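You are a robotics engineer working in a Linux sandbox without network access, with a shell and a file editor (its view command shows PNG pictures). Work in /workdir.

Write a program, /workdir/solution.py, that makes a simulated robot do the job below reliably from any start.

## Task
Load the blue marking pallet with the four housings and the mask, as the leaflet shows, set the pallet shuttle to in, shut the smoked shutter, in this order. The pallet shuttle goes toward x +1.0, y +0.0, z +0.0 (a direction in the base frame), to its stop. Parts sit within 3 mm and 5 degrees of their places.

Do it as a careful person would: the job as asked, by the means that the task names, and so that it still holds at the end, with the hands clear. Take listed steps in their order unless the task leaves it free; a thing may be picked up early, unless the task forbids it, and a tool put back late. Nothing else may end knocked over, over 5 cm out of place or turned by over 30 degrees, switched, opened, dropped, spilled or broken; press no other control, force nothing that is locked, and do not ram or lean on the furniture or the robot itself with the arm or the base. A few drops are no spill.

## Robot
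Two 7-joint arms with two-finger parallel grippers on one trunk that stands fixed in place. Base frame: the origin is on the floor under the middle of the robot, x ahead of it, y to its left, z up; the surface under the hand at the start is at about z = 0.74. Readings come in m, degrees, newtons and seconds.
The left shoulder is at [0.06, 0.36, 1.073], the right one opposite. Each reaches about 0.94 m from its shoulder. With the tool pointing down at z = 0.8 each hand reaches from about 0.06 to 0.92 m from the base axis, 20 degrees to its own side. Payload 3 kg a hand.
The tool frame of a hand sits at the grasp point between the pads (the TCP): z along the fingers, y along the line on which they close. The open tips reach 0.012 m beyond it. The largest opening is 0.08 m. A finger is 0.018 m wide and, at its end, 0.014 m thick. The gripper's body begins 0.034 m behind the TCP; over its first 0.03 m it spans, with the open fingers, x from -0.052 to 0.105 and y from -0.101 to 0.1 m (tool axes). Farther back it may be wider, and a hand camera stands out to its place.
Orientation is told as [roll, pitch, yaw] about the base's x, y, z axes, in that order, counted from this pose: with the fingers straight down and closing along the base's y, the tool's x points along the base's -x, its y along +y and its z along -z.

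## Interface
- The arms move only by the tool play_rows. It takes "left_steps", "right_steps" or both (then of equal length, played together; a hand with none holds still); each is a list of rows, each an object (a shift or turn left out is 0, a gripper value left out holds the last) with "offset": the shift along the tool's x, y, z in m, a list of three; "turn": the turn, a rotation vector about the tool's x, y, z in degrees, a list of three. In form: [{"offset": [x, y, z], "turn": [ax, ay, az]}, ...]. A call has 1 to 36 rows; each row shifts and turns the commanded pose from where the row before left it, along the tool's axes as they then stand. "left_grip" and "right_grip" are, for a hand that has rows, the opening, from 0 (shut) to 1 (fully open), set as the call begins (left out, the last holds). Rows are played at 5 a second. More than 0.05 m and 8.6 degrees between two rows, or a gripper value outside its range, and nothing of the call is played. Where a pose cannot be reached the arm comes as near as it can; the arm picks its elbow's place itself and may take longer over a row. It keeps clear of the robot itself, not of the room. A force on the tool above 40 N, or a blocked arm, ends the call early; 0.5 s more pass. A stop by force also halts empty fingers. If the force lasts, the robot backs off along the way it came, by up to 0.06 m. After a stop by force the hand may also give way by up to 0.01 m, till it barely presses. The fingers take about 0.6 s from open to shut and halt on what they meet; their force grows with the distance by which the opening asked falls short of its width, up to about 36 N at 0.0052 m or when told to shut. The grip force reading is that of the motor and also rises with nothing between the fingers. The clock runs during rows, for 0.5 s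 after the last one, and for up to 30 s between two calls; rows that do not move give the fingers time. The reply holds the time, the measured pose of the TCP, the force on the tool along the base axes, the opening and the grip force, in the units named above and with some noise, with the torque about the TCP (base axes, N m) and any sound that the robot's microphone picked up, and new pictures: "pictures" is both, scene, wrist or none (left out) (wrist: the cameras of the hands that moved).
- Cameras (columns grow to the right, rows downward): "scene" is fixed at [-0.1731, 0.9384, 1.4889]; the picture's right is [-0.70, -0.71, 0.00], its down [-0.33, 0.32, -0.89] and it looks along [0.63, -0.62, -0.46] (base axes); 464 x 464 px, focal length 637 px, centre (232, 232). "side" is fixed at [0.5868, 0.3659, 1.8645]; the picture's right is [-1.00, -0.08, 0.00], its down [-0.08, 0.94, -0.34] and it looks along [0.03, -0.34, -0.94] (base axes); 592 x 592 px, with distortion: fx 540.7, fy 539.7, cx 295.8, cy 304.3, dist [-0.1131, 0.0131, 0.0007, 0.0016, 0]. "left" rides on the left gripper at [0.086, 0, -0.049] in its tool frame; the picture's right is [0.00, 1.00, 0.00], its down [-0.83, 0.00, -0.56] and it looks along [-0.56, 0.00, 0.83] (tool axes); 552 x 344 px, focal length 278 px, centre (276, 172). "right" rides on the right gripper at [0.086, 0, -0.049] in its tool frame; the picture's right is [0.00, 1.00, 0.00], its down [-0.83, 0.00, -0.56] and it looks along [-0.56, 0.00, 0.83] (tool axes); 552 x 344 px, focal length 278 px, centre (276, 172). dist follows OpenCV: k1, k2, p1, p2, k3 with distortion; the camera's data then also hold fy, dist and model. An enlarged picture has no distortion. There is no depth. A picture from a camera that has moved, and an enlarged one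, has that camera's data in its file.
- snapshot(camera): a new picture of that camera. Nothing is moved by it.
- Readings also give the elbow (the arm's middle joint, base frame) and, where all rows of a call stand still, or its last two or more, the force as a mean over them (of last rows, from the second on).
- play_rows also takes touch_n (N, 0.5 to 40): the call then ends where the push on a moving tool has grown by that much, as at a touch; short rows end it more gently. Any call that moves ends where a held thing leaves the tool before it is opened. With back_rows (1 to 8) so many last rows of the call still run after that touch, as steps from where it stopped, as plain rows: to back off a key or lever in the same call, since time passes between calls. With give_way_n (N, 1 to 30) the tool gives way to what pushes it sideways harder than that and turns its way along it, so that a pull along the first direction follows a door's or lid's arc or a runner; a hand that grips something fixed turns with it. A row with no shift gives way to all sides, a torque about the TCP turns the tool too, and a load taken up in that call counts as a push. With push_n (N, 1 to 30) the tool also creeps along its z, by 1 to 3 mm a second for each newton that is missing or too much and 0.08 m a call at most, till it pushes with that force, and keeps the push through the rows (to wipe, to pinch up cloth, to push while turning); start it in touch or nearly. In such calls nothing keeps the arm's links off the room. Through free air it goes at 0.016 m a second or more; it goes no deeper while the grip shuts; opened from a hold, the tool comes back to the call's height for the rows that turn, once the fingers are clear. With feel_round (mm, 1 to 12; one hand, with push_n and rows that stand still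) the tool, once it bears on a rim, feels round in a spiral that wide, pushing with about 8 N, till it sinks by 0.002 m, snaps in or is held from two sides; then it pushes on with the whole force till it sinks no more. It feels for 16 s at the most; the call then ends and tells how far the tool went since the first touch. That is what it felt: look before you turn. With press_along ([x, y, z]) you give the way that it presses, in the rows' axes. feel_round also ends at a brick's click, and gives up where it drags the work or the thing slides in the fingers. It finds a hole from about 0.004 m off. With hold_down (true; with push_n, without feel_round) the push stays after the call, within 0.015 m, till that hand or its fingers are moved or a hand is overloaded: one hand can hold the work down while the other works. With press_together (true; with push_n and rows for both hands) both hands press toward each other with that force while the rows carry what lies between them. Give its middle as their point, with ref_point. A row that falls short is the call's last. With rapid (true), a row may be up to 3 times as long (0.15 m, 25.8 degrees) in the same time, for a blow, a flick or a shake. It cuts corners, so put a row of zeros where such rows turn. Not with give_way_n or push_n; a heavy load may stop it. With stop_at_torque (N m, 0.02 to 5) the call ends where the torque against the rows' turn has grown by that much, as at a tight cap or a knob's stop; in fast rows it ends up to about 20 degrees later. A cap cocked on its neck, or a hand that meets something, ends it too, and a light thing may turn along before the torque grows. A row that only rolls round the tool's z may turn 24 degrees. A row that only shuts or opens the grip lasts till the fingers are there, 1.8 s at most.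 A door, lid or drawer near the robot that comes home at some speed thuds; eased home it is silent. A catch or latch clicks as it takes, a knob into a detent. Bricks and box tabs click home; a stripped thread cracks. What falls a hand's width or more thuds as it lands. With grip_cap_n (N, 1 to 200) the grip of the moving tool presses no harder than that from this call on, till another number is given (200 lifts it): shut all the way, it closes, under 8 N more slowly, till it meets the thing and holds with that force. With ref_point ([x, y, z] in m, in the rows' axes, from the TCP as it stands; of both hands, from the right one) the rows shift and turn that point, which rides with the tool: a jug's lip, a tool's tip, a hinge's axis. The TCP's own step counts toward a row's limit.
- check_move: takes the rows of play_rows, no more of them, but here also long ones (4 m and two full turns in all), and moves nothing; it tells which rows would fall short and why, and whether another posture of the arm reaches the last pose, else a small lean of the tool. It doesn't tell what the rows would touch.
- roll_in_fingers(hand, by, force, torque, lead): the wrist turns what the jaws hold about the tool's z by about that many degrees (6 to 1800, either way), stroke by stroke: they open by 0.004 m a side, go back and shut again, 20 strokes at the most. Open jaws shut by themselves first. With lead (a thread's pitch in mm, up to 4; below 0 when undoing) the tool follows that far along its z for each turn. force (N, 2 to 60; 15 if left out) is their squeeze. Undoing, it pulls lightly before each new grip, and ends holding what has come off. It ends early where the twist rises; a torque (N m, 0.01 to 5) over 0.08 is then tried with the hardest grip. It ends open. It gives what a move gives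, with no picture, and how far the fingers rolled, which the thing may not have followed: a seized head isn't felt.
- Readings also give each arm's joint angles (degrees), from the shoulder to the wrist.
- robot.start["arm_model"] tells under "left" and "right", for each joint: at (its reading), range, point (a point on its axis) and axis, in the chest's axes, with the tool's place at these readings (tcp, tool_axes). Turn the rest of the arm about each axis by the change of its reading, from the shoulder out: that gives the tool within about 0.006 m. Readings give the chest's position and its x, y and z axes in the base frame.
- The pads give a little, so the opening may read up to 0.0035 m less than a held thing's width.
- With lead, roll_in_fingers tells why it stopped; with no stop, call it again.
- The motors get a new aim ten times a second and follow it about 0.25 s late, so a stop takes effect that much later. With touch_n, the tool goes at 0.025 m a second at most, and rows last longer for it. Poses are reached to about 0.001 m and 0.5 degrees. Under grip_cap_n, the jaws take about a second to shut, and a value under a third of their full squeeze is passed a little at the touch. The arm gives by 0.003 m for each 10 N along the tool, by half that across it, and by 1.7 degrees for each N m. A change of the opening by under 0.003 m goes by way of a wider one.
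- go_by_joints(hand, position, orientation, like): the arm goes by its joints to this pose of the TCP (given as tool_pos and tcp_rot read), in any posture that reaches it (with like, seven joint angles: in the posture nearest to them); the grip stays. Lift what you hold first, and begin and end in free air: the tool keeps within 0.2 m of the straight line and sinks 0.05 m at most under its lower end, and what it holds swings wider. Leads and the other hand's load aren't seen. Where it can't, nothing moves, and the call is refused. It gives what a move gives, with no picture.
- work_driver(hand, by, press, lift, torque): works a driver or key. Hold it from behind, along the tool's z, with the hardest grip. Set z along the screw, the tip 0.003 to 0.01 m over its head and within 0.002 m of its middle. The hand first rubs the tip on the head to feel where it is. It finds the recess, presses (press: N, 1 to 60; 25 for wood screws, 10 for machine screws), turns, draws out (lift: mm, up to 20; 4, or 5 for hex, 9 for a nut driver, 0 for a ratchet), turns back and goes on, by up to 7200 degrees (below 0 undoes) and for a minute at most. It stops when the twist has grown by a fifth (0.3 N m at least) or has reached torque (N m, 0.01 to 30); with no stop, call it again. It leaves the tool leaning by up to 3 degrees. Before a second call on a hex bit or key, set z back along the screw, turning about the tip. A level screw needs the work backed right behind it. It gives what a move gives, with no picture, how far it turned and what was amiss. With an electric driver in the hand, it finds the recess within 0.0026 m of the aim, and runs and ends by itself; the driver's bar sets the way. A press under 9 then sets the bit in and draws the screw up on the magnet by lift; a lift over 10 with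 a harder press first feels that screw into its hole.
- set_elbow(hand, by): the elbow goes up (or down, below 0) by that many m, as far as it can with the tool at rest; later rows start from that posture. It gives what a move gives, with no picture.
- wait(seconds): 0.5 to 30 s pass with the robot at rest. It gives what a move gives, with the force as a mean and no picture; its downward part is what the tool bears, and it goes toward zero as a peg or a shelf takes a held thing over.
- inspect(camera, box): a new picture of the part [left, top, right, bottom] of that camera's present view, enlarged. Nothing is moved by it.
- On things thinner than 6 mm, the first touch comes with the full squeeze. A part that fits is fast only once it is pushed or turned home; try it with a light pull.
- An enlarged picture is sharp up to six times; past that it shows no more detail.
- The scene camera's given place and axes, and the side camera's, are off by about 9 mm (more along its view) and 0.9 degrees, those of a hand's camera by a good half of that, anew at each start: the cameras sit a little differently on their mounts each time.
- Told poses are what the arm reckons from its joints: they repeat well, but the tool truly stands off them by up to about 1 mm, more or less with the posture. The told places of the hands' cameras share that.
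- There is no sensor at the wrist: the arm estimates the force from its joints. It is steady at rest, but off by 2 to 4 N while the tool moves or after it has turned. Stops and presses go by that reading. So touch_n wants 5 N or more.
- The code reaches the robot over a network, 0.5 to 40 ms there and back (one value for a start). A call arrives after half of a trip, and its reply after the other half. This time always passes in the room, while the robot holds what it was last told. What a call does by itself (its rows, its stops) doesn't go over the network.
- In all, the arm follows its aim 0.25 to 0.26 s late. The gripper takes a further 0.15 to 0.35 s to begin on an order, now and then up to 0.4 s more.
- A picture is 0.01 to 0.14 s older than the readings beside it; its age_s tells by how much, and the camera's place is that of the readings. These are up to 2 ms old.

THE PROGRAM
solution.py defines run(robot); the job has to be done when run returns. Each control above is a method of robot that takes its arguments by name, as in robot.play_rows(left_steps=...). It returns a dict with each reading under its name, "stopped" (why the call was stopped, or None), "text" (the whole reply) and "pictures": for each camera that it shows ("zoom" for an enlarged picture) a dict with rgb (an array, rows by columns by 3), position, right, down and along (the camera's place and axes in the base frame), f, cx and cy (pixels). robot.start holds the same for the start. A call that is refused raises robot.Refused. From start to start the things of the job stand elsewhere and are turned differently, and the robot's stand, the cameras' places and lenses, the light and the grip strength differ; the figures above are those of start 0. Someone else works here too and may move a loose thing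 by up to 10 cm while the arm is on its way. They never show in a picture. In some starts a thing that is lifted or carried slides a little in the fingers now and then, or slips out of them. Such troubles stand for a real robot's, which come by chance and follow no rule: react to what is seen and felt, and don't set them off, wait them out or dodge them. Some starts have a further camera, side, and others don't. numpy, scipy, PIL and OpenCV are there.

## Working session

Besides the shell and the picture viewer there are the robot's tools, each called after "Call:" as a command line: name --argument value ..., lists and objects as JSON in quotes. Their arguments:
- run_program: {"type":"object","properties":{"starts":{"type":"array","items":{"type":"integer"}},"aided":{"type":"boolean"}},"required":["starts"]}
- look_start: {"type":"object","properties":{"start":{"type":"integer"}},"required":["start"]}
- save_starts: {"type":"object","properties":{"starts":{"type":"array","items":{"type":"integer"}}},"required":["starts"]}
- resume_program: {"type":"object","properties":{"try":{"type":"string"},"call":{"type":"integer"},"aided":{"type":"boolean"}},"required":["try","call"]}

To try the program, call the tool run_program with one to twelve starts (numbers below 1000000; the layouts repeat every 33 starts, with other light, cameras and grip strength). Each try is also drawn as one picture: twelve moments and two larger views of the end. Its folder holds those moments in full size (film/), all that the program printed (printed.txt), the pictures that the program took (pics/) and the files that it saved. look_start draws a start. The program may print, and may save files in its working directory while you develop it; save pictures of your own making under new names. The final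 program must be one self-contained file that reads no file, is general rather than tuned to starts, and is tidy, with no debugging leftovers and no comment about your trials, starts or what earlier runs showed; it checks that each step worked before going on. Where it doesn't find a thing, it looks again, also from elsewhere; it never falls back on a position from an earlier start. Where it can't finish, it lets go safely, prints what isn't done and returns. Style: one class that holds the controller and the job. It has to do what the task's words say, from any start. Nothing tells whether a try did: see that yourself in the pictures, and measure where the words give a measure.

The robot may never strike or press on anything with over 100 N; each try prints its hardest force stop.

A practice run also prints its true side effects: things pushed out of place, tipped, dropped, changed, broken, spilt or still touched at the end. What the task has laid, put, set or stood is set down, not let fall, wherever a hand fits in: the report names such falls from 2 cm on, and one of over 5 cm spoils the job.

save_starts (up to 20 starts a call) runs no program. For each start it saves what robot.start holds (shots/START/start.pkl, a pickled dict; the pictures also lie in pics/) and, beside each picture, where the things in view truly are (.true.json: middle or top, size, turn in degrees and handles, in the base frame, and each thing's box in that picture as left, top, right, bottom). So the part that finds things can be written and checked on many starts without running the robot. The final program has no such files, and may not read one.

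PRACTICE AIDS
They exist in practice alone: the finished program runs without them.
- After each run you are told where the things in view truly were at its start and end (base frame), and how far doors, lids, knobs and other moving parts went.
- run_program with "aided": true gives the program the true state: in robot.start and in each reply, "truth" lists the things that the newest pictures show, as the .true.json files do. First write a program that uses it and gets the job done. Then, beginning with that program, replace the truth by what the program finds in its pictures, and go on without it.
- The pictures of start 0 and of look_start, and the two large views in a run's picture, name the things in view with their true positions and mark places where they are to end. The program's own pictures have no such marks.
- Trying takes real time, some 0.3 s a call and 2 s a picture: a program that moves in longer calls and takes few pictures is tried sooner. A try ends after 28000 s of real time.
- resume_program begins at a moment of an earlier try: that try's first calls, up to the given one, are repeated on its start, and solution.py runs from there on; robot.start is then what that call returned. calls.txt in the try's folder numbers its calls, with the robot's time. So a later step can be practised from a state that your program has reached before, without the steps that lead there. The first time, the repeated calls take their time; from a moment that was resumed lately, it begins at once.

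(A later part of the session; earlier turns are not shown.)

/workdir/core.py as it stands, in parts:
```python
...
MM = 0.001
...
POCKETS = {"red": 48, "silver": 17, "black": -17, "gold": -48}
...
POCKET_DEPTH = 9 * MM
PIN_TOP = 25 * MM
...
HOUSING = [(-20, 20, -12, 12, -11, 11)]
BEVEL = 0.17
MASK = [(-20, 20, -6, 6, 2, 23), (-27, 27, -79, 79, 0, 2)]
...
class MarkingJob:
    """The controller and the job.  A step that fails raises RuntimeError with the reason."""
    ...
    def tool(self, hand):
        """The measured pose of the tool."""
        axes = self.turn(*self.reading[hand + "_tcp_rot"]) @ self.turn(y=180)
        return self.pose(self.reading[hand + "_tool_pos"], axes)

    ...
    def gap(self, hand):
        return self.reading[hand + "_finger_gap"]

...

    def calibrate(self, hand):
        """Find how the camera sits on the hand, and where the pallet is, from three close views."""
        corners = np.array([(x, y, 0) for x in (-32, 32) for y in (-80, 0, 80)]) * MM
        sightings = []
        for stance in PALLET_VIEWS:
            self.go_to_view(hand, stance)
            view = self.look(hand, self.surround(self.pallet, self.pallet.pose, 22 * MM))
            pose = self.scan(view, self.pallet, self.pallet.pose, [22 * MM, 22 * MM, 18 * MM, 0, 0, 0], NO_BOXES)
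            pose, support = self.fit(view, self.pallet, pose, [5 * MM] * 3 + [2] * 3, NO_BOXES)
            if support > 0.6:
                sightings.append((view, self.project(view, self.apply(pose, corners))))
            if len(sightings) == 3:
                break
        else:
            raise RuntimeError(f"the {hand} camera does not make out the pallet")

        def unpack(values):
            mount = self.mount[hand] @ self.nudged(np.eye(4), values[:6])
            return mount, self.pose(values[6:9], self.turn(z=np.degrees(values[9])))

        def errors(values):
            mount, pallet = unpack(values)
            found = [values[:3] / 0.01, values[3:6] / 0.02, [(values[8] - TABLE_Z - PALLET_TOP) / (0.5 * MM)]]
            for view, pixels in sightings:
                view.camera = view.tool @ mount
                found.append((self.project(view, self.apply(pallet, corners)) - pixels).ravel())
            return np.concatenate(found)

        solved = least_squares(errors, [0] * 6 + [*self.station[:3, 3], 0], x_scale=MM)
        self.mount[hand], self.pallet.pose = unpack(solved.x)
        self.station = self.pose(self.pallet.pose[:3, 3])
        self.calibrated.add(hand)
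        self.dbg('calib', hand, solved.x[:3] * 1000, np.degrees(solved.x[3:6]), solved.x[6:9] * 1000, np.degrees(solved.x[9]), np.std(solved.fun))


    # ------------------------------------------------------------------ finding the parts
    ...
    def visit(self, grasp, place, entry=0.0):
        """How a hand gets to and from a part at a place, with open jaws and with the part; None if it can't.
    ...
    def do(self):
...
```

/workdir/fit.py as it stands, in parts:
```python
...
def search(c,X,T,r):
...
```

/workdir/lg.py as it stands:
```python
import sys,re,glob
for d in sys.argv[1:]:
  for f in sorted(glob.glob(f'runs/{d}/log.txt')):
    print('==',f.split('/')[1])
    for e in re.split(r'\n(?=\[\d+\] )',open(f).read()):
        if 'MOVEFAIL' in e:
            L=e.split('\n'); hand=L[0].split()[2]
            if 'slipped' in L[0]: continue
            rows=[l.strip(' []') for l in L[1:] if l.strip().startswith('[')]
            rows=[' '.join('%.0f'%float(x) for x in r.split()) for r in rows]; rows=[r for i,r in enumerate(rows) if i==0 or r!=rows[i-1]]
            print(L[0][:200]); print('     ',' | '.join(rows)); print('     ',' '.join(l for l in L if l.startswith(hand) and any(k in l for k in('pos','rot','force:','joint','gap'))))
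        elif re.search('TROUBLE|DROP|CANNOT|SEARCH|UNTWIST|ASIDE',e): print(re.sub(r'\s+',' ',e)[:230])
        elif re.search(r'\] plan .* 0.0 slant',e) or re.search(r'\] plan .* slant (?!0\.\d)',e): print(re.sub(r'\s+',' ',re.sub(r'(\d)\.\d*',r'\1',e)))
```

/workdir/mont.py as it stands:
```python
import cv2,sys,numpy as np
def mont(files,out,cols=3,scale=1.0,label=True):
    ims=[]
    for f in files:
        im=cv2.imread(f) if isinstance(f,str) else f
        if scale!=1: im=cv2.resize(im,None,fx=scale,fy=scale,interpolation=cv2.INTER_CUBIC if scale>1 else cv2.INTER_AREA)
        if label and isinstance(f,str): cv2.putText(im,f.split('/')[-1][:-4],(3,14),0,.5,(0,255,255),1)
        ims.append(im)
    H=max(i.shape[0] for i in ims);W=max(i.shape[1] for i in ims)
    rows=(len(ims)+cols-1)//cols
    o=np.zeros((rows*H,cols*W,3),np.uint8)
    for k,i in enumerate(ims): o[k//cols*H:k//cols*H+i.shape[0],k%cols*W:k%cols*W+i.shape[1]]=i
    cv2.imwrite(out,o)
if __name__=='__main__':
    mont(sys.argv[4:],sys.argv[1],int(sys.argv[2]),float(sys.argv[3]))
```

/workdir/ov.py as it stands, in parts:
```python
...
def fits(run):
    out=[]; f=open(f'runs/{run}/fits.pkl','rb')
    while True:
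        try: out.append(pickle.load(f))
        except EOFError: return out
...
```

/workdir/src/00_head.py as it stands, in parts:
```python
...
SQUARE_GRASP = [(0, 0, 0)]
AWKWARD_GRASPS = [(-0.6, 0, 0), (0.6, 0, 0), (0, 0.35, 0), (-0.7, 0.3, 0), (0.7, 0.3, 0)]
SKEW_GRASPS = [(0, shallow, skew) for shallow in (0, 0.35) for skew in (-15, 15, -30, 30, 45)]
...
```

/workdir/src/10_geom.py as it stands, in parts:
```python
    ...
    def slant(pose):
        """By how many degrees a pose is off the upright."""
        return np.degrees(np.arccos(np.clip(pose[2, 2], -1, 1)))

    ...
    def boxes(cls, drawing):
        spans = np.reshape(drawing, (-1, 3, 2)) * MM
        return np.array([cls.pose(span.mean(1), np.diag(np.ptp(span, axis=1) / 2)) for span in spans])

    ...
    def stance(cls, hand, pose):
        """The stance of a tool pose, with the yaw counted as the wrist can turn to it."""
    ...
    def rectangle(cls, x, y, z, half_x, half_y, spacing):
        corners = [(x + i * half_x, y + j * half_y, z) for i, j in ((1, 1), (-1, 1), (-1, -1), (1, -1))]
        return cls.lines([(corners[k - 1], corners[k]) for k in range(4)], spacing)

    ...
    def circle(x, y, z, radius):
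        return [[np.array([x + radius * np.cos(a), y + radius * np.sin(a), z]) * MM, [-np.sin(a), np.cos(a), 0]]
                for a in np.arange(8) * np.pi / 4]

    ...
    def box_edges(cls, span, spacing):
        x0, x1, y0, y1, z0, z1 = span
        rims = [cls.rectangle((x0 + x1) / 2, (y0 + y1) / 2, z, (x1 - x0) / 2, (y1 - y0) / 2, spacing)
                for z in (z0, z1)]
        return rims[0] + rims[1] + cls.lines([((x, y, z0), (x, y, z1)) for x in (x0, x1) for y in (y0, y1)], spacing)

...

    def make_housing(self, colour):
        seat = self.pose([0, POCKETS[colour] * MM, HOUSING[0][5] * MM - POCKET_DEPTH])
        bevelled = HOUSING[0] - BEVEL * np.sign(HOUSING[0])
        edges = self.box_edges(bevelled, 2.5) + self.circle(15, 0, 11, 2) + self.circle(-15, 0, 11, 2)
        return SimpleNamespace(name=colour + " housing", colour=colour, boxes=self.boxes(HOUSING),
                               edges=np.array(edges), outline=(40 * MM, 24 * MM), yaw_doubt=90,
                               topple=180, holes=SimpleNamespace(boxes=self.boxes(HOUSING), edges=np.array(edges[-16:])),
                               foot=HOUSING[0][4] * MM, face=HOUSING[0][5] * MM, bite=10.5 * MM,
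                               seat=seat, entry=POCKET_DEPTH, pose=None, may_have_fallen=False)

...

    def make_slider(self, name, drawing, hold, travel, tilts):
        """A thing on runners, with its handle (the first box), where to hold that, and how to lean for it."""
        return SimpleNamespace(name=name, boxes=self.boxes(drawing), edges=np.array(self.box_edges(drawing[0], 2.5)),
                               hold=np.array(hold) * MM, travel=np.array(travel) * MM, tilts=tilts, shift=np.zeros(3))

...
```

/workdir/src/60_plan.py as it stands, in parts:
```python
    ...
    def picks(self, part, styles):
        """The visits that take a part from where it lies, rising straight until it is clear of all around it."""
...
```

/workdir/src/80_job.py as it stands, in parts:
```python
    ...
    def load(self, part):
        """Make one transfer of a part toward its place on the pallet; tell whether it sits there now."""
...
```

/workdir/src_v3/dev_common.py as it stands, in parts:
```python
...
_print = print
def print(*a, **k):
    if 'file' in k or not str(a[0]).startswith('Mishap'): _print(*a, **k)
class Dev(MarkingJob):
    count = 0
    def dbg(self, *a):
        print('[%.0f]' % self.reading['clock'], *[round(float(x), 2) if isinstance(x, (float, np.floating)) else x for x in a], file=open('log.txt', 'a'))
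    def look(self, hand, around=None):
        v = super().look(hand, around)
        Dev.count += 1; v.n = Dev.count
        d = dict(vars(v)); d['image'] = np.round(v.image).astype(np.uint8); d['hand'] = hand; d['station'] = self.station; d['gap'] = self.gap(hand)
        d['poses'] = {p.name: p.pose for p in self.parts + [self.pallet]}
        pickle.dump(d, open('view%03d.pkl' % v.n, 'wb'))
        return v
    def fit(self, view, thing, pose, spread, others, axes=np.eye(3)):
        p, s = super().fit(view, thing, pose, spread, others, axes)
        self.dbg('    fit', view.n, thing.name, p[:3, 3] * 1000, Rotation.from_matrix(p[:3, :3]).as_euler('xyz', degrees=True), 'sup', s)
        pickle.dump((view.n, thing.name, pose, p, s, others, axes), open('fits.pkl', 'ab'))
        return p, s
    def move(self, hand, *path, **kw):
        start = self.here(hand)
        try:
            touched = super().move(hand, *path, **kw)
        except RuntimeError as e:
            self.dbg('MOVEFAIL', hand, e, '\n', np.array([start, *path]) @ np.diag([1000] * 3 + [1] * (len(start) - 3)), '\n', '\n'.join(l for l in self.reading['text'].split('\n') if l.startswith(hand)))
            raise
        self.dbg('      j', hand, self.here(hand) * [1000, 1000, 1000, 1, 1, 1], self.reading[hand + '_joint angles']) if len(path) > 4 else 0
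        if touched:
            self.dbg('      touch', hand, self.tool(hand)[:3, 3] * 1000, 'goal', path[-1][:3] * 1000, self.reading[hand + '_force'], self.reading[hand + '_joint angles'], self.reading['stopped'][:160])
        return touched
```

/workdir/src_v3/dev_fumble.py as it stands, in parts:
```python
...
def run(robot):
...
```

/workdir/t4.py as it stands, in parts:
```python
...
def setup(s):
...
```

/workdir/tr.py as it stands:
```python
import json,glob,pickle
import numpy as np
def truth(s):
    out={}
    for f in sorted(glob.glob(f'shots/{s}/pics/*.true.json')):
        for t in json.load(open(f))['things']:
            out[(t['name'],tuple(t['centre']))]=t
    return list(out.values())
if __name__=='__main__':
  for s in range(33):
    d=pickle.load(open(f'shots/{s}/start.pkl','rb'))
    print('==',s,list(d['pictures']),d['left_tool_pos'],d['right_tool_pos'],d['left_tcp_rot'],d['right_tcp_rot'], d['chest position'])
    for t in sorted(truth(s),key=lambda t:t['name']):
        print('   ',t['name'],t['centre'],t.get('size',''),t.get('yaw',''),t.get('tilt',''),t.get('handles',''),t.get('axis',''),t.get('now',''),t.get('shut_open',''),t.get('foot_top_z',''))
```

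```bash
cd /workdir && python3 - <<'EOF'
def sub(f, a, b, n=1):
    s=open(f).read()
    assert s.count(a)==n, (f,a,s.count(a))
    open(f,'w').write(s.replace(a,b))
s=open('src/10_geom.py').read()
i=s.index('    def make_housing'); j=s.index('    def make_slider')
s=s[:i]+'''    def make_part(self, name, colour, drawing, edges, **traits):
        """A loose part, which is held by its first box.

        outline, face  size and height of the face that shows from above
        foot           height of the underside
        bite           how far down the fingers take it
        seat, entry    its pose on the pallet, and how far it sinks into that place
        yaw_doubt      by how many degrees a patch of its colour may mislead about its turn
        topple         by how many degrees a fall may tip it
        holes          what tells its top from its other faces, if anything
        """
        return SimpleNamespace(name=name, colour=colour, boxes=self.boxes(drawing), edges=np.array(edges),
                               pose=None, may_have_fallen=False, **traits)

    def make_housing(self, colour):
        foot, face = np.array(HOUSING[0][4:]) * MM
        rims = self.circle(15, 0, 11, 2) + self.circle(-15, 0, 11, 2)
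        edges = self.box_edges(HOUSING[0] - BEVEL * np.sign(HOUSING[0]), 2.5) + rims
        return self.make_part(colour + " housing", colour, HOUSING, edges,
                              outline=(40 * MM, 24 * MM), face=face, foot=foot, bite=10.5 * MM,
                              seat=self.pose([0, POCKETS[colour] * MM, -foot - POCKET_DEPTH]), entry=POCKET_DEPTH,
                              yaw_doubt=90, topple=180,
                              holes=SimpleNamespace(boxes=self.boxes(HOUSING), edges=np.array(rims)))

    def make_mask(self):
        edges = self.rectangle(0, 0, 2, 27, 79, 4) + self.circle(0, 71, 2, 4) + self.circle(0, -71, 2, 4)
        for y in POCKETS.values():
            edges += self.rectangle(0, y, 2, 11, 8, 3)
        height = np.ptp(HOUSING[0][4:]) * MM - POCKET_DEPTH
        return self.make_part("mask", "grey", MASK, edges,
                              outline=(54 * MM, 158 * MM), face=MASK[1][5] * MM, foot=0.0, bite=16 * MM,
                              seat=self.pose([0, 0, height]), entry=PIN_TOP - height,
                              yaw_doubt=8, topple=30, holes=None)

'''+s[j:]
open('src/10_geom.py','w').write(s)
EOF
cat > build.sh <<'EOF'
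#!/bin/bash
# usage: build.sh devscript | final
cd /workdir/src
python3 - <<'PY'
import glob
parts=[open(f).read().strip('\n') for f in sorted(glob.glob('[0-8][0-9]_*.py'))]
open('../core.py','w').write('\n\n'.join(parts)+'\n')
PY
if [ "$1" = final ]; then
  (cat ../core.py; printf '\n\ndef run(robot):\n    MarkingJob(robot).do()\n') > ../solution.py
else
  cat ../core.py dev_common.py $1 > ../solution.py
fi
python3 -m py_compile ../solution.py
EOF
python3 - <<'EOF'
s=open('/workdir/src/dev_common.py').read()
s=s.replace("""    if 'file' in k or not str(a[0]).startswith('Mishap'): _print(*a, **k)
""","""    if 'file' in k or not str(a[0]).startswith('Mishap'): _print(*a, **k)
    else: Dev.me.dbg('TROUBLE', a[0][8:])
""")
s=s.replace("""    count = 0
""","""    count = 0
    def __init__(self, robot):
        super().__init__(robot); Dev.me = self
""")
s+='''    def calibrate(self, hand):
        super().calibrate(hand); self.dbg('calib', hand, self.pallet.pose[:3, 3] * 1000)
    def can_follow(self, hand, path):
        ok = super().can_follow(hand, path)
        if not ok: self.dbg('CANNOT', hand, np.array(path) * [1000, 1000, 1000, 1, 1, 1])
        return ok
    def untwist(self, hand):
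        self.dbg('UNTWIST', hand, self.reading[hand + "_joint angles"]); super().untwist(hand)
        self.dbg('UNTWISTED', hand, self.reading[hand + "_joint angles"], self.reading['stopped'])
    def fit_fallen(self, part, guess, views):
        pose, mark = super().fit_fallen(part, guess, views)
        self.dbg('SEARCH', part.name, 'guess', guess[:3, 3] * 1000, 'found', pose[:3, 3] * 1000, 'mark', mark, [v.n for v in views])
        return pose, mark
    def examine(self, part, guess):
        super().examine(part, guess); self.dbg('SEARCH tilt', None if part.pose is None else self.slant(part.pose))
    def pick(self, visit):
        super().pick(visit); self.dbg('picked', self.gap(visit.grasp.hand) * 1000)
    def sight(self, hand):
        g = self.held[hand]; h = g.hold; self.sups = []
        super().sight(hand); d = g.hold
        self.dbg('   hold change', (d[:3, 3] - h[:3, 3]) * 1000, Rotation.from_matrix(d[:3, :3] @ h[:3, :3].T).as_rotvec(degrees=True), self.sups[0])
    sups = []
    def track(self, *a):
        p, s = super().track(*a); self.sups.append(float(s)); return p, s
    def lower(self, hand, stance):
        h = super().lower(hand, stance); self.dbg('   lower', (self.tool(hand)[:3, 3] - stance[:3]) * 1000, self.reading[hand + '_force']); return h
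    def check_seat(self, hand, part):
        super().check_seat(hand, part); self.dbg('   shows', part.name)
    def sight_slider(self, hand, slider):
        a = slider.shift; super().sight_slider(hand, slider); self.dbg('   slider seen', slider.name, a * 1000, slider.shift * 1000, self.sups[-1])
    def plan(self, part):
        pick, put = super().plan(part)
        self.dbg('plan', part.name, pick.grasp.hand, pick.stance * [1000, 1000, 1000, 1, 1, 1], put.stance * [1000, 1000, 1000, 1, 1, 1], put.entry, 'slant', self.slant(part.pose), self.slant(put.place))
        return pick, put
'''
open('/workdir/src/dev_common.py','w').write(s)
EOF
./build.sh dev_fumble.py && awk 'length>120 {print NR": "length": "$0}' core.py; wc -l core.py
python3 - <<'EOF'
import ast,re,collections
src=open('/workdir/core.py').read()
t=ast.parse(src)
names=[x.id for n in t.body if isinstance(n,ast.Assign) for tg in n.targets for x in ast.walk(tg) if isinstance(x,ast.Name)]
for n in names:
    if len(re.findall(r'\b'+n+r'\b',src))<2: print('unused const',n)
cls=[n for n in t.body if isinstance(n,ast.ClassDef)][0]
for f in cls.body:
    if isinstance(f,ast.FunctionDef):
        if not re.search(r'\.'+f.name+r'\b',src): print('unused method',f.name)
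        st={x.id for x in ast.walk(f) if isinstance(x,ast.Name) and isinstance(x.ctx,ast.Store)}|{a.arg for a in f.args.args}
        ld={x.id for x in ast.walk(f) if isinstance(x,ast.Name) and isinstance(x.ctx,ast.Load)}
        if st-ld-{'_'}: print(f.name,'unused',st-ld-{'_'})
EOF
cat t4.py | head -30
```

```text
1418 core.py
unused method __init__
unused method do
from off import *
import time,json
def colour_of(s,t):
    best=None
    for f in sorted(glob.glob(f'shots/{s}/pics/*.true.json')):
        for u in json.load(open(f))['things']:
            if u['name']==t['name'] and u['centre']==t['centre'] and 'box' in u:
                im=cv2.imread(f.replace('.true.json','.png'))[...,::-1].astype(float); l,tp,r,b=u['box']
                p=im[max(tp,0):b,max(l,0):r].reshape(-1,3)
                if len(p) and (best is None or len(p)>len(best)): best=p
    p=best+4; red=(p[:,0]>2*p[:,1]).mean(); gold=((p[:,0]>.95*p[:,1])&(p[:,1]>1.5*p[:,2])).mean()
    return np.array([red*3,((p[:,1]<1.3*p[:,0])&(p[:,0]<1.3*p[:,2])&(p[:,1]>80)).mean(),(p.max(1)<45).mean(),gold*3])
def setup(s):
    from scipy.optimize import linear_sum_assignment
    j=job(s); T=truth(s); j.can_follow=lambda *a:True; j.calibrated={'left','right'}
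    P=[t for t in T if 'shuttle' in t['name']][0]; x,y=P['handles'][0][0]+0.135,P['handles'][0][1]
    j.station=j.pallet.pose=j.pose([x,y,0.78])
    L=[t for t in T if t['name']=='leaflet']
    c,a=(np.array(L[0]['centre'][:2]),L[0]['yaw']+90) if L else (np.array([x+0.27,y-0.33]),0)
    ax=j.turn(z=a); f=np.array([*c,0.74])-0.0965*ax[:,0]
    j.leaflet=j.pose(f,ax@j.turn(y=-62))@j.boxes([(-4,305,-216,216,-150,4)])
    H=[t for t in T if 'housing' in t['name']]
    r,c=linear_sum_assignment(-np.array([colour_of(s,t) for t in H]))
    for i,k in zip(r,c): j.parts[k].pose=j.pose(H[i]['centre'][:2]+[0.751],j.turn(z=H[i]['yaw']+90))
    for t in T:
        if 'mask' in t['name']: j.parts[4].pose=j.pose(t['centre'][:2]+[0.74],j.turn(z=t['yaw']+90))
    return j
def route_ok(j,hand,a,b,op,load):
    return j.route(hand,a,b,np.concatenate([j.boxes(HAND),j.finger_boxes(op),load]),j.obstacles()) is not None
def simulate(j):
```

Call:
run_program --starts '[0,6,12,13,20,26]'

```text
start 0: the program ran to its end; ended at 1076 s after 699 calls; force stops 0; side effects: none; picture: runs/020_start0/film.png
truly, at the start (base frame, m): sensor housing middle [0.543, 0.35, 0.751], turned 58.0 degrees; sensor housing middle [0.622, -0.16, 0.751], turned 123.0 degrees; sensor housing middle [0.531, 0.217, 0.751], turned -84.0 degrees; sensor housing middle [0.725, -0.174, 0.751], turned -142.0 degrees; marking mask middle [0.86, 0.364, 0.751], turned 31.0 degrees; pallet shuttle middle [0.673, 0.09, 0.763], slid to 0.0 (shut 0.0, open 0.195); smoked shutter middle [0.818, 0.09, 0.894], slid to 0.0846 (shut 0.0, open 0.085); marking pallet middle [0.685, 0.09, 0.785], turned -90.0 degrees
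truly, at the end (base frame, m): sensor housing middle [0.685, 0.137, 0.782], turned 90.0 degrees; sensor housing middle [0.685, 0.106, 0.782], turned 90.0 degrees; sensor housing middle [0.61, 0.058, 0.76], turned -85.0 degrees; sensor housing middle [0.725, -0.174, 0.751], turned -142.0 degrees; marking mask middle [0.86, 0.364, 0.751], turned 31.0 degrees; pallet shuttle middle [0.673, 0.09, 0.763], slid to 0.0 (shut 0.0, open 0.195); smoked shutter middle [0.818, 0.09, 0.894], slid to 0.0846 (shut 0.0, open 0.085)
truly, parts that move: pallet shuttle slides from 0 (shut) to 195 (open) mm: 0 at the start, 0 to 0.1 on the way, 0 at the end; smoked shutter slides from 0 (shut) to 85 (open) mm: 84.6 at the start, 84.6 to 84.6 on the way, 84.6 at the end
Not done: load the black housing, load the gold housing, load the mask, set the shuttle to in, shut the shutter.

start 6: the program ran to its end; ended at 884 s after 564 calls; force stops 0; side effects: none; picture: runs/020_start6/film.png
truly, at the start (base frame, m): sensor housing middle [0.639, 0.282, 0.751], turned -43.0 degrees; sensor housing middle [0.475, -0.052, 0.751], turned 23.0 degrees; sensor housing middle [0.489, 0.074, 0.751], turned 135.0 degrees; sensor housing middle [0.606, -0.223, 0.751], turned -158.0 degrees; marking mask middle [0.711, 0.177, 0.751], turned -172.0 degrees; pallet shuttle middle [0.623, -0.01, 0.763], slid to 0.0 (shut 0.0, open 0.195); smoked shutter middle [0.768, -0.01, 0.894], slid to 0.0846 (shut 0.0, open 0.085); marking pallet middle [0.635, -0.01, 0.785], turned -90.0 degrees
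truly, at the end (base frame, m): sensor housing middle [0.831, 0.039, 0.782], turned -90.0 degrees; sensor housing middle [0.831, 0.008, 0.782], turned -90.0 degrees; sensor housing middle [0.831, -0.026, 0.782], turned 90.0 degrees; sensor housing middle [0.831, -0.057, 0.782], turned 90.0 degrees; marking mask middle [0.831, -0.01, 0.804], turned -90.0 degrees; pallet shuttle middle [0.818, -0.01, 0.763], slid to 0.195 (shut 0.0, open 0.195); smoked shutter middle [0.768, -0.01, 0.81], slid to -0.0 (shut 0.0, open 0.085)
truly, parts that move: pallet shuttle slides from 0 (shut) to 195 (open) mm: 0 at the start, 0 to 195 on the way, 195 at the end; smoked shutter slides from 0 (shut) to 85 (open) mm: 84.6 at the start, -0 to 84.8 on the way, -0 at the end
Done: the pallet is loaded, the shuttle is in and the shutter is shut.

start 12: the program ran to its end; ended at 749 s after 474 calls; force stops 0; side effects: none; picture: runs/020_start12/film.png
truly, at the start (base frame, m): sensor housing middle [0.635, 0.27, 0.751], turned 17.0 degrees; sensor housing middle [0.543, -0.15, 0.751], turned -123.0 degrees; sensor housing middle [0.84, 0.238, 0.751], turned 94.0 degrees; sensor housing middle [0.744, -0.151, 0.751], turned -10.0 degrees; marking mask middle [0.659, 0.42, 0.751], turned 150.0 degrees; pallet shuttle middle [0.673, 0.04, 0.763], slid to 0.0 (shut 0.0, open 0.195); smoked shutter middle [0.818, 0.04, 0.894], slid to 0.0846 (shut 0.0, open 0.085); marking pallet middle [0.685, 0.04, 0.785], turned -90.0 degrees; leaflet middle [0.942, -0.313, 0.873], turned -85.0 degrees
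truly, at the end (base frame, m): sensor housing middle [0.881, 0.089, 0.782], turned 90.0 degrees; sensor housing middle [0.881, 0.058, 0.782], turned -90.0 degrees; sensor housing middle [0.881, 0.024, 0.782], turned 90.0 degrees; sensor housing middle [0.88, -0.007, 0.782], turned 89.0 degrees; marking mask middle [0.881, 0.04, 0.804], turned 90.0 degrees; pallet shuttle middle [0.868, 0.04, 0.763], slid to 0.195 (shut 0.0, open 0.195); smoked shutter middle [0.818, 0.04, 0.81], slid to -0.0 (shut 0.0, open 0.085)
truly, parts that move: pallet shuttle slides from 0 (shut) to 195 (open) mm: 0 at the start, 0 to 195 on the way, 195 at the end; smoked shutter slides from 0 (shut) to 85 (open) mm: 84.6 at the start, -0 to 84.6 on the way, -0 at the end
Done: the pallet is loaded, the shuttle is in and the shutter is shut.

start 13: the program ran to its end; ended at 1171 s after 711 calls; force stops 0; side effects: none; picture: runs/020_start13/film.png
truly, at the start (base frame, m): sensor housing middle [0.694, 0.157, 0.751], turned 62.0 degrees; sensor housing middle [0.614, -0.256, 0.751], turned 48.0 degrees; sensor housing middle [0.541, 0.154, 0.751], turned 90.0 degrees; sensor housing middle [0.688, -0.232, 0.751], turned -112.0 degrees; marking mask middle [0.608, 0.391, 0.751], turned 173.0 degrees; pallet shuttle middle [0.673, -0.01, 0.763], slid to 0.0 (shut 0.0, open 0.195); smoked shutter middle [0.818, -0.01, 0.894], slid to 0.0846 (shut 0.0, open 0.085); marking pallet middle [0.685, -0.01, 0.785], turned -90.0 degrees
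truly, at the end (base frame, m): sensor housing middle [0.88, 0.037, 0.782], turned 90.0 degrees; sensor housing middle [0.88, 0.007, 0.782], turned 90.0 degrees; sensor housing middle [0.88, -0.028, 0.782], turned 90.0 degrees; sensor housing middle [0.88, -0.058, 0.782], turned -90.0 degrees; marking mask middle [0.88, -0.011, 0.804], turned 90.0 degrees; pallet shuttle middle [0.868, -0.01, 0.763], slid to 0.195 (shut 0.0, open 0.195); smoked shutter middle [0.818, -0.01, 0.81], slid to -0.0 (shut 0.0, open 0.085)
truly, parts that move: pallet shuttle slides from 0 (shut) to 195 (open) mm: 0 at the start, 0 to 195 on the way, 195 at the end; smoked shutter slides from 0 (shut) to 85 (open) mm: 84.6 at the start, -0 to 84.7 on the way, -0 at the end
Done: the pallet is loaded, the shuttle is in and the shutter is shut.

start 20: the program ran to its end; ended at 650 s after 420 calls; force stops 0; side effects: none; picture: runs/020_start20/film.png
truly, at the start (base frame, m): sensor housing middle [0.482, 0.032, 0.751], turned 80.0 degrees; sensor housing middle [0.718, -0.311, 0.751], turned 32.0 degrees; sensor housing middle [0.564, 0.161, 0.751], turned 106.0 degrees; sensor housing middle [0.682, -0.256, 0.751], turned -91.0 degrees; marking mask middle [0.9, 0.299, 0.751], turned 179.0 degrees; pallet shuttle middle [0.623, -0.01, 0.763], slid to 0.0 (shut 0.0, open 0.195); smoked shutter middle [0.768, -0.01, 0.894], slid to 0.0846 (shut 0.0, open 0.085); marking pallet middle [0.635, -0.01, 0.785], turned -90.0 degrees
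truly, at the end (base frame, m): sensor housing middle [0.831, 0.038, 0.782], turned -90.0 degrees; sensor housing middle [0.83, 0.007, 0.782], turned 90.0 degrees; sensor housing middle [0.831, -0.027, 0.782], turned 90.0 degrees; sensor housing middle [0.831, -0.058, 0.782], turned -90.0 degrees; marking mask middle [0.831, -0.01, 0.804], turned -90.0 degrees; pallet shuttle middle [0.818, -0.01, 0.763], slid to 0.195 (shut 0.0, open 0.195); smoked shutter middle [0.768, -0.01, 0.81], slid to -0.0 (shut 0.0, open 0.085)
truly, parts that move: pallet shuttle slides from 0 (shut) to 195 (open) mm: 0 at the start, 0 to 195 on the way, 195 at the end; smoked shutter slides from 0 (shut) to 85 (open) mm: 84.6 at the start, -0 to 84.6 on the way, -0 at the end
Done: the pallet is loaded, the shuttle is in and the shutter is shut.

start 26: the program ran to its end; ended at 688 s after 561 calls; force stops 0; side effects: none; picture: runs/020_start26/film.png
truly, at the start (base frame, m): sensor housing middle [0.59, 0.197, 0.751], turned 78.0 degrees; sensor housing middle [0.617, -0.392, 0.751], turned 127.0 degrees; sensor housing middle [0.679, 0.249, 0.751], turned -48.0 degrees; sensor housing middle [0.661, -0.245, 0.751], turned -2.0 degrees; marking mask middle [0.869, 0.26, 0.751], turned 132.0 degrees; pallet shuttle middle [0.623, -0.01, 0.763], slid to 0.0 (shut 0.0, open 0.195); smoked shutter middle [0.768, -0.01, 0.894], slid to 0.0846 (shut 0.0, open 0.085); marking pallet middle [0.635, -0.01, 0.785], turned -90.0 degrees
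truly, at the end (base frame, m): sensor housing middle [0.51, 0.013, 0.756], turned 177.0 degrees; sensor housing middle [0.617, -0.392, 0.751], turned 127.0 degrees; sensor housing middle [0.679, 0.249, 0.751], turned -48.0 degrees; sensor housing middle [0.661, -0.245, 0.751], turned -2.0 degrees; marking mask middle [0.869, 0.26, 0.751], turned 132.0 degrees; pallet shuttle middle [0.623, -0.01, 0.763], slid to 0.0001 (shut 0.0, open 0.195); smoked shutter middle [0.768, -0.01, 0.894], slid to 0.0846 (shut 0.0, open 0.085)
truly, parts that move: pallet shuttle slides from 0 (shut) to 195 (open) mm: 0 at the start, 0 to 0.1 on the way, 0.1 at the end; smoked shutter slides from 0 (shut) to 85 (open) mm: 84.6 at the start, 84.6 to 84.6 on the way, 84.6 at the end
Not done: load the red housing, load the silver housing, load the black housing, load the gold housing, load the mask, set the shuttle to in, shut the shutter.
```

```bash
cd /workdir && python3 lg.py 020_start0 020_start26 | cut -c1-250
```

```text
== 020_start0
[88] TROUBLE the red housing slipped out of the fingers.
[121] SEARCH red housing guess [619.46 211.22 751.01] found [616.49 208.53 758.57] mark 0.64 [31, 32, 33, 34, 35]
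[121] SEARCH tilt 2.14
[130] plan red housing left [ 616 210 773 -100 -22 0] [685 139 797 -90 -20 0 ] 0 slant 2 0
[186] DROP silver housing [ 3.07 -125.28 54.41]
[186] TROUBLE (dropped).
[251] SEARCH silver housing guess [692.07 -59.3 761.73] found [692.97 -58.38 752.06] mark 0.56 [63, 64, 65, 66, 67]
[251] SEARCH tilt 88.43
[251] plan silver housing right [692 -58 767 80 -8 -2 ] [528 15 765 180 45 0 ] 0 slant 88 35
[311] SEARCH silver housing guess [540.07 15.08 755.89] found [532.15 15.44 750.94] mark 0.66 [69, 70, 71, 72, 73]
[311] SEARCH tilt 0.81
[370] DROP black housing [-33.43 11.05 53.42]
[370] TROUBLE (dropped).
[429] SEARCH black housing guess [613.59 60.12 756.95] found [611.4 58.35 759.19] mark 0.54 [90, 91, 92, 93, 94]
[429] SEARCH tilt 91.09
[429] TROUBLE no hand can bring the black housing to its place.
[490] SEARCH black housing guess [614.03 60.18 755.66] found [611.85 58.13 758.93] mark 0.54 [107, 108, 109, 110, 111]
[490] SEARCH tilt 88.57
[490] TROUBLE no hand can bring the black housing to its place.
[554] SEARCH black housing guess [613.11 60.14 756.78] found [611.8 58.32 758.59] mark 0.53 [124, 125, 126, 127, 128]
[554] SEARCH tilt 88.44
[554] TROUBLE no hand can bring the black housing to its place.
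[620] SEARCH black housing guess [614.1 59.99 757.73] found [611.53 58.36 758.94] mark 0.54 [142, 143, 144, 145, 146]
[620] SEARCH tilt 88.58
[620] TROUBLE no hand can bring the black housing to its place.
[686] SEARCH black housing guess [613.32 61.96 758.95] found [611.55 58.37 759.27] mark 0.53 [159, 160, 161, 162, 163]
[686] SEARCH tilt 88.59
[686] TROUBLE no hand can bring the black housing to its place.
[752] SEARCH black housing guess [614.65 61.32 756.98] found [611.52 58.51 758.83] mark 0.52 [177, 178, 179, 180, 181]
[752] SEARCH tilt 89.84
[752] TROUBLE no hand can bring the black housing to its place.
[820] SEARCH black housing guess [614.03 60.02 756.48] found [611.5 58.09 759. ] mark 0.54 [194, 195, 196, 197, 198]
[820] SEARCH tilt 88.83
[820] TROUBLE no hand can bring the black housing to its place.
[880] SEARCH black housing guess [613.31 61.05 757.81] found [611.31 57.95 759.45] mark 0.52 [211, 212, 213, 214, 215]
[880] SEARCH tilt 88.65
[880] TROUBLE no hand can bring the black housing to its place.
[944] SEARCH black housing guess [615.2 61.14 756.03] found [611.42 58.42 758.82] mark 0.53 [229, 230, 231, 232, 233]
[944] SEARCH tilt 90.17
[944] TROUBLE no hand can bring the black housing to its place.
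[1004] SEARCH black housing guess [613.17 61.89 757.83] found [611.49 58.16 759.19] mark 0.53 [246, 247, 248, 249, 250]
[1004] SEARCH tilt 88.63
[1004] TROUBLE no hand can bring the black housing to its place.
[1066] SEARCH black housing guess [614.99 61.54 757.74] found [611.44 58.1 759.07] mark 0.53 [263, 264, 265, 266, 267]
[1066] SEARCH tilt 89.86
[1066] TROUBLE no hand can bring the black housing to its place.
== 020_start26
[91] DROP red housing [-40.46 23.33 64.98]
[91] TROUBLE (dropped).
[127] SEARCH red housing guess [504.72 3.09 751. ] found [509.09 12.91 755.58] mark 0.54 [37, 38, 39, 40, 41]
[127] SEARCH tilt 88.85
[127] TROUBLE no hand can bring the red housing to its place.
[179] SEARCH red housing guess [504.47 3.22 751. ] found [509.23 13.12 755.49] mark 0.53 [61, 62, 63, 64, 65]
[179] SEARCH tilt 89.89
[179] TROUBLE no hand can bring the red housing to its place.
[231] SEARCH red housing guess [510.84 10.72 751. ] found [509.22 13.25 755.82] mark 0.54 [84, 85, 86, 87, 88]
[231] SEARCH tilt 89.12
[231] TROUBLE no hand can bring the red housing to its place.
[282] SEARCH red housing guess [510.79 10.6 751. ] found [509.17 13.29 755.76] mark 0.53 [108, 109, 110, 111, 112]
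[282] SEARCH tilt 89.98
[282] TROUBLE no hand can bring the red housing to its place.
[345] SEARCH red housing guess [509.78 14.76 760.46] found [509.54 13.69 756.13] mark 0.53 [136, 137, 138, 139, 140]
[345] SEARCH tilt 91.41
[345] TROUBLE no hand can bring the red housing to its place.
[412] SEARCH red housing guess [509.29 15.46 760.68] found [509.12 13.33 756.32] mark 0.53 [164, 165, 166, 167, 168]
[412] SEARCH tilt 89.32
[412] TROUBLE no hand can bring the red housing to its place.
[466] SEARCH red housing guess [510.52 10.64 751. ] found [509.48 13.71 756.8 ] mark 0.54 [187, 188, 189, 190, 191]
[466] SEARCH tilt 90.18
[466] TROUBLE no hand can bring the red housing to its place.
[521] SEARCH red housing guess [504.66 2.97 751. ] found [508.98 13.22 755.53] mark 0.55 [210, 211, 212, 213, 214]
[521] SEARCH tilt 88.45
[521] TROUBLE no hand can bring the red housing to its place.
[572] SEARCH red housing guess [504.38 3.23 751. ] found [508.97 12.93 755.52] mark 0.54 [233, 234, 235, 236, 237]
[572] SEARCH tilt 89.29
[572] TROUBLE no hand can bring the red housing to its place.
[624] SEARCH red housing guess [504.49 3.25 751. ] found [509.24 12.67 755.65] mark 0.55 [255, 256, 257, 258, 259]
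[624] SEARCH tilt 89.03
[624] TROUBLE no hand can bring the red housing to its place.
[678] SEARCH red housing guess [504.4 2.83 751. ] found [509.03 13.14 755.63] mark 0.55 [279, 280, 281, 282, 283]
[678] SEARCH tilt 89.42
[678] TROUBLE no hand can bring the red housing to its place.
```

View /workdir/runs/020_start0/film.png

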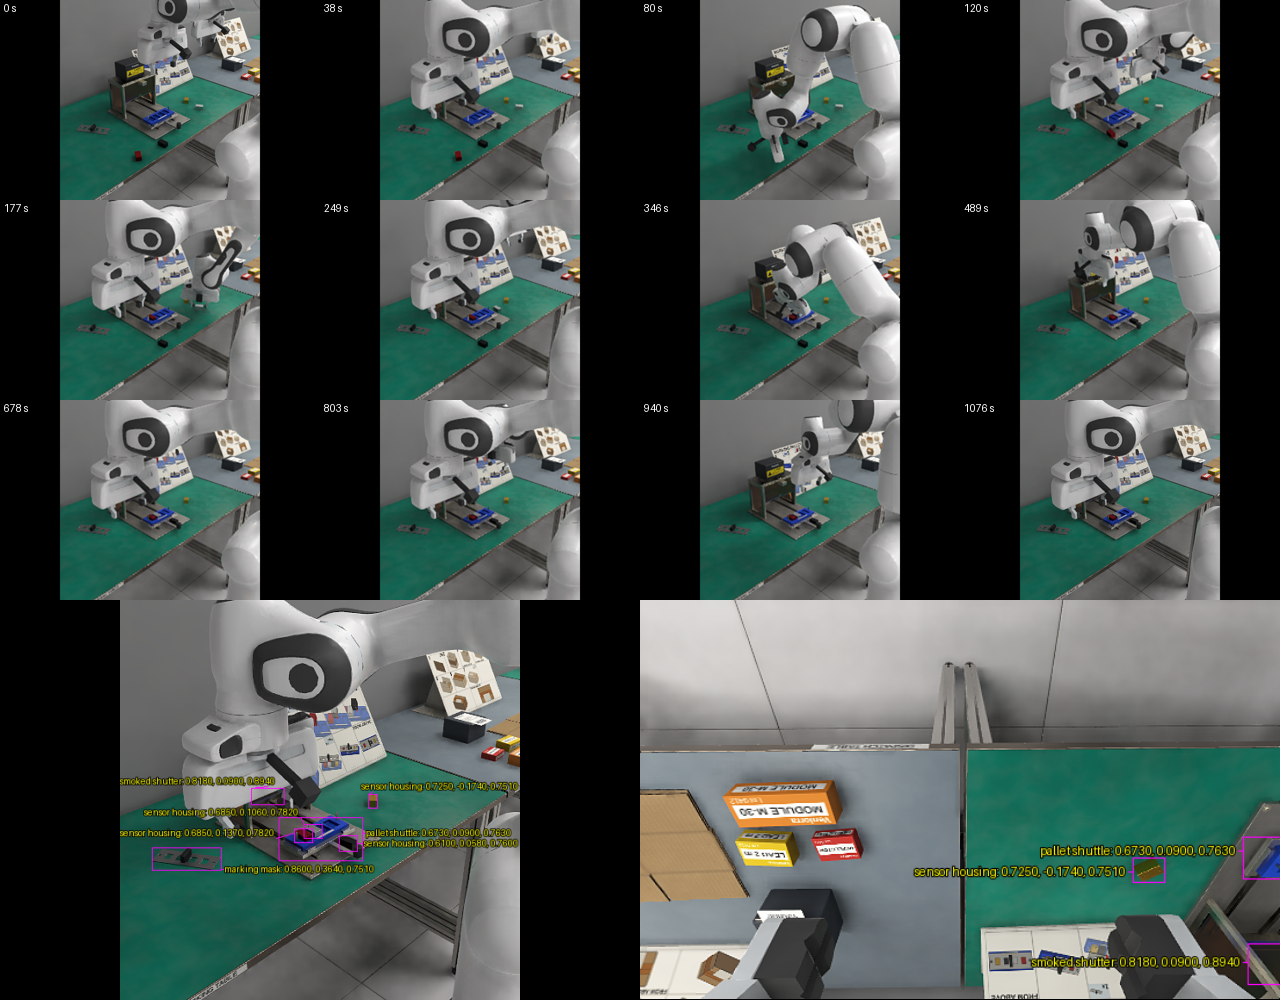

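```bash
cd /workdir && cat mc.py; python3 - <<'EOF'
import re,glob,numpy as np
n=0;runs=0
for f in sorted(glob.glob('runs/0[01][0-9]_*/log.txt')+glob.glob('runs/020_*/log.txt')):
    if int(f.split('/')[1][:3])<10: continue
    st=None;pend=None;runs+=1
    for l in open(f):
        if '] calib' in l:
            v=re.findall(r'\[([^\]]*)\]',l); st=np.array(v[-1].split(),float)
        if 'TROUBLE' in l and 'slipped' in l: pend=l.split()[3]; n+=1
        if pend and 'SEARCH '+pend in l and 'found' in l:
            p=np.array(re.findall(r'found \[([^\]]*)\]',l)[0].split(),float)
            print(f.split('/')[1],pend,np.round(p-st),re.findall(r'tilt (\S+)',l)); pend=None
print(n,runs)
EOF
```

```text
# Monte Carlo of the planner: moved and fallen parts
from t4 import *
import sys,re
def rand_pose(j,part,rng,kind):
    for _ in range(2000):
        if kind=='moved':
            a=rng.uniform(0,6.28); p=part.pose.copy(); p[:2,3]+=rng.uniform(0.03,0.1)*np.array([np.cos(a),np.sin(a)])
            p[:3,:3]=j.turn(z=rng.uniform(-30,30))@p[:3,:3]; need=0.01
        else:
            R=j.turn(z=rng.uniform(0,360))@[j.turn(x=90),j.turn(x=180),j.turn(y=90),np.eye(3)][rng.choice(4,p=[.5,.3,.05,.15])]
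            t=rng.uniform(0,1); xy=part.pose[:2,3]*t+(1-t)*(j.pallet.pose@part.seat)[:2,3]+rng.normal(0,0.025,2)
            p=j.pose([*xy,0],R); p[2,3]=0.74-j.lowest_corner(part,p)[2]; need=0.0
            rel=xy-j.station[:2,3]
            if -0.103<rel[0]<0.272 and abs(rel[1])<0.123: p[2,3]+=0.0081
        if p[0,3]>j.station[0,3]-0.18 and j.clearance(p@part.boxes,j.scenery(without=part))>need: return p
def trial(s,seed,kind):
    rng=np.random.default_rng(seed); j=copy.deepcopy(J[s]); k=rng.integers(5 if kind=='moved' else 4); part=j.parts[k]
    if part.pose is None: return 'skip'
    for q in j.parts[:k]: q.pose=j.pallet.pose@q.seat
    part.pose=rand_pose(j,part,rng,kind); o='%s at %s sl%.0f:'%(part.colour,np.round((part.pose[:3,3]-j.station[:3,3])*1000),j.slant(part.pose))
    for n in range(6):
        try: pick,put=j.plan(part)
        except RuntimeError: return 'FAIL '+o+' picks %d'%len(j.picks(part,SQUARE_GRASP+AWKWARD_GRASPS+SKEW_GRASPS))
        g=pick.grasp; h=g.hand
        o+=" %s(t%.0f>%.0f %s)"%(h[0]+(" SKEW%d"%g.skew if g.skew else ""),pick.stance[4],put.stance[4],np.round((put.place[:2,3]-j.station[:2,3])*1000))
        if not route_ok(j,h,j.mirrored(h,REST),pick.stance+pick.bare[-1],pick.opening,NO_BOXES): o+=' NOROUTE1'
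        part.pose=None
        if not route_ok(j,h,pick.stance+pick.laden[-1],put.stance+put.laden[-1],g.width,g.hold@part.boxes): o+=' NOROUTE2'
        if put.entry: return 'ok%d '%(n+1)+o
        part.pose=j.toppled(part,put.place)
        if j.slant(put.place)>3:
            part.pose[:2,3]+=rng.normal(0,0.003,2); part.pose[:3,:3]=j.turn(z=rng.normal(0,4))@part.pose[:3,:3]
    return 'LOOP '+o
import copy
if __name__=='__main__':
    kind,a,b=sys.argv[1],int(sys.argv[2]),int(sys.argv[3]); J={}
    for seed in range(a,b):
        s=seed%33
        if s not in J: J[s]=setup(s); J[s].robot=None
        t0=time.time(); r=trial(s,seed,kind); print(seed,s,'%.2f'%J[s].station[0,3],re.sub(r'\s+',' ',r).replace('.',''),'%.0fs'%(time.time()-t0),flush=True)
016_start12 red [-148.   77.  -30.] ['0.64']
016_start12 gold [  58. -192.  -29.] ['1.59']
016_start12 gold [  31. -185.  -28.] ['91.77']
016_start13 red [-147.  -85.  -28.] ['0.81']
016_start13 black [-146.  103.  -29.] ['2.5']
016_start13 gold [-119.   75.  -25.] ['167.04']
016_start13 gold [-135.  103.  -28.] ['90.97']
016_start14 red [-22. 170. -27.] ['1.25']
016_start14 gold [-85. -73. -20.] ['177.99']
016_start2 mask [-83.  37. -13.] ['171.35']
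018_start35 black [-14. 349. -30.] ['0.03']
018_start46 silver [ -55. -162.  -27.] ['4.39']
018_start49 silver [ -53. -201.  -28.] ['1.35']
018_start49 silver [ -63. -196.  -28.] ['0.89']
018_start52 red [-77. 150. -30.] ['0.49']
019_start46 black [-142.   78.  -29.] ['0.48']
019_start46 gold [   3. -222.  -28.] ['0.69']
019_start46 gold [   4. -226.  -28.] ['0.68']
019_start46 mask [-43. 218. -39.] ['1.23']
019_start47 mask [-29. 243. -39.] ['0.29']
019_start56 black [ -2. -19.   6.] ['5.03']
019_start56 mask [-77. 159. -30.] ['4.11']
019_start59 silver [-19. -28.  11.] ['1.31']
019_start59 mask [173. 315. -39.] ['0.72']
020_start0 red [-69. 118. -21.] []
020_start13 mask [-74.  -9. -13.] []
020_start13 mask [-75.  -8.  -9.] []
020_start20 mask [266. 307. -40.] []
38 58
```

```bash
cd /workdir && cat off.py; cat ov.py; cat > d1.py <<'EOF'
from t4 import *
import pickle,sys
def state(run,name,s):
    j=setup(s); j.robot=None
    v=sorted(glob.glob(f'runs/{run}/view*.pkl'))[-1]; d=pickle.load(open(v,'rb'))
    j.station=d['station']
    for p in j.parts+[j.pallet]: p.pose=d['poses'][p.name]
    f=open(f'runs/{run}/fits.pkl','rb'); L=[]
    while True:
        try: L.append(pickle.load(f))
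        except EOFError: break
    part=[p for p in j.parts if p.name==name][0]
    return j,part,[x for x in L if x[1]==name][-20:]
if __name__=='__main__':
  for run,name,s in (('020_start26','red housing',26),('020_start0','black housing',0)):
    j,part,L=state(run,name,s)
    part.pose=L[0][2]
    print(run,(part.pose[:3,3]-j.station[:3,3])*1000,'\n',part.pose[:3,:3])
    for st in (SQUARE_GRASP,AWKWARD_GRASPS,SKEW_GRASPS,[(a,0.7,k) for a in (-.6,0,.6) for k in (0,-15,15)]):
        P=j.picks(part,st); print(len(P),[(p.grasp.hand[0],np.round(p.stance[3:]).tolist(),round(p.entry*1000),round(p.mark)) for p in P][:10])
EOF
OMP_NUM_THREADS=1 python3 d1.py; python3 ov.py 3 0.8 020_start26:37 020_start26:38 020_start26:39 020_start0:90 020_start0:91 020_start0:92
```

```text
import pickle,glob,sys,cv2,numpy as np,importlib
from types import SimpleNamespace
from tr import truth
import core
from core import *
np.set_printoptions(suppress=True, precision=2, linewidth=220)
class Fake:
    def __init__(s,n): s.start=pickle.load(open(f'shots/{n%33}/start.pkl','rb'))
def job(n):
    j=MarkingJob(Fake(n)); j.dbg=lambda *a:None
    return j
def view(run,n):
    d=pickle.load(open(f'runs/{run}/view{n:03d}.pkl','rb')); d['image']=d['image'].astype(np.float32)
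    return SimpleNamespace(**d)
def true_poses(n):
    out={}
    for t in truth(n%33):
        out[t['name']]=t
    return out
from off import *
from mont import mont
def fits(run):
    out=[]; f=open(f'runs/{run}/fits.pkl','rb')
    while True:
        try: out.append(pickle.load(f))
        except EOFError: return out
def overlay(j,v,items,scale=1.5,gain=1.0):
    im=cv2.resize(np.clip(v.image[...,::-1]*gain,0,255).astype(np.uint8),None,fx=scale,fy=scale,interpolation=cv2.INTER_CUBIC)
    for thing,pose,others in items:
        e=j.visible_edges(v,thing,pose,others)
        for p in (j.project(v,j.apply(pose,e[:,0]))+.5)*scale-.5:
            if np.abs(p).max()<5000: cv2.circle(im,(int(p[0]*16),int(p[1]*16)),16,(0,255,255) if thing.name=='pallet' else (0,255,0),-1,cv2.LINE_AA,4)
    return im
if __name__=='__main__':
    cols,scale=int(sys.argv[1]),float(sys.argv[2]); ims=[]
    for a in sys.argv[3:]:
        run,ns=a.split(':'); j=job(int(run.split('start')[1])); F=fits(run); th={t.name:t for t in j.parts+[j.pallet]+list(getattr(j,'controls',[]))}
        for n in ns.split(','):
            raw=n.endswith('r'); n=int(n.rstrip('r')); v=view(run,n)
            last={f[1]:f for f in F if f[0]==n}
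            im=overlay(j,v,[] if raw else [(th[f[1]],f[3],f[5]) for f in last.values() if f[1] in th],scale,1.4)
            cv2.putText(im,f'{run} {n}',(3,14),0,.5,(255,255,255),1); ims.append(im)
    mont(ims,'v/a.png',cols)
020_start26 [-125.71   22.87  -24.16] 
 [[ 0.97 -0.22 -0.06]
 [-0.06  0.02 -1.  ]
 [ 0.22  0.98  0.01]]
0 []
0 []
0 []
0 []
020_start0 [-73.63 -31.98 -20.95] 
 [[-0.99  0.01  0.13]
 [-0.13  0.   -0.99]
 [-0.01 -1.   -0.  ]]
0 []
0 []
0 []
0 []
```

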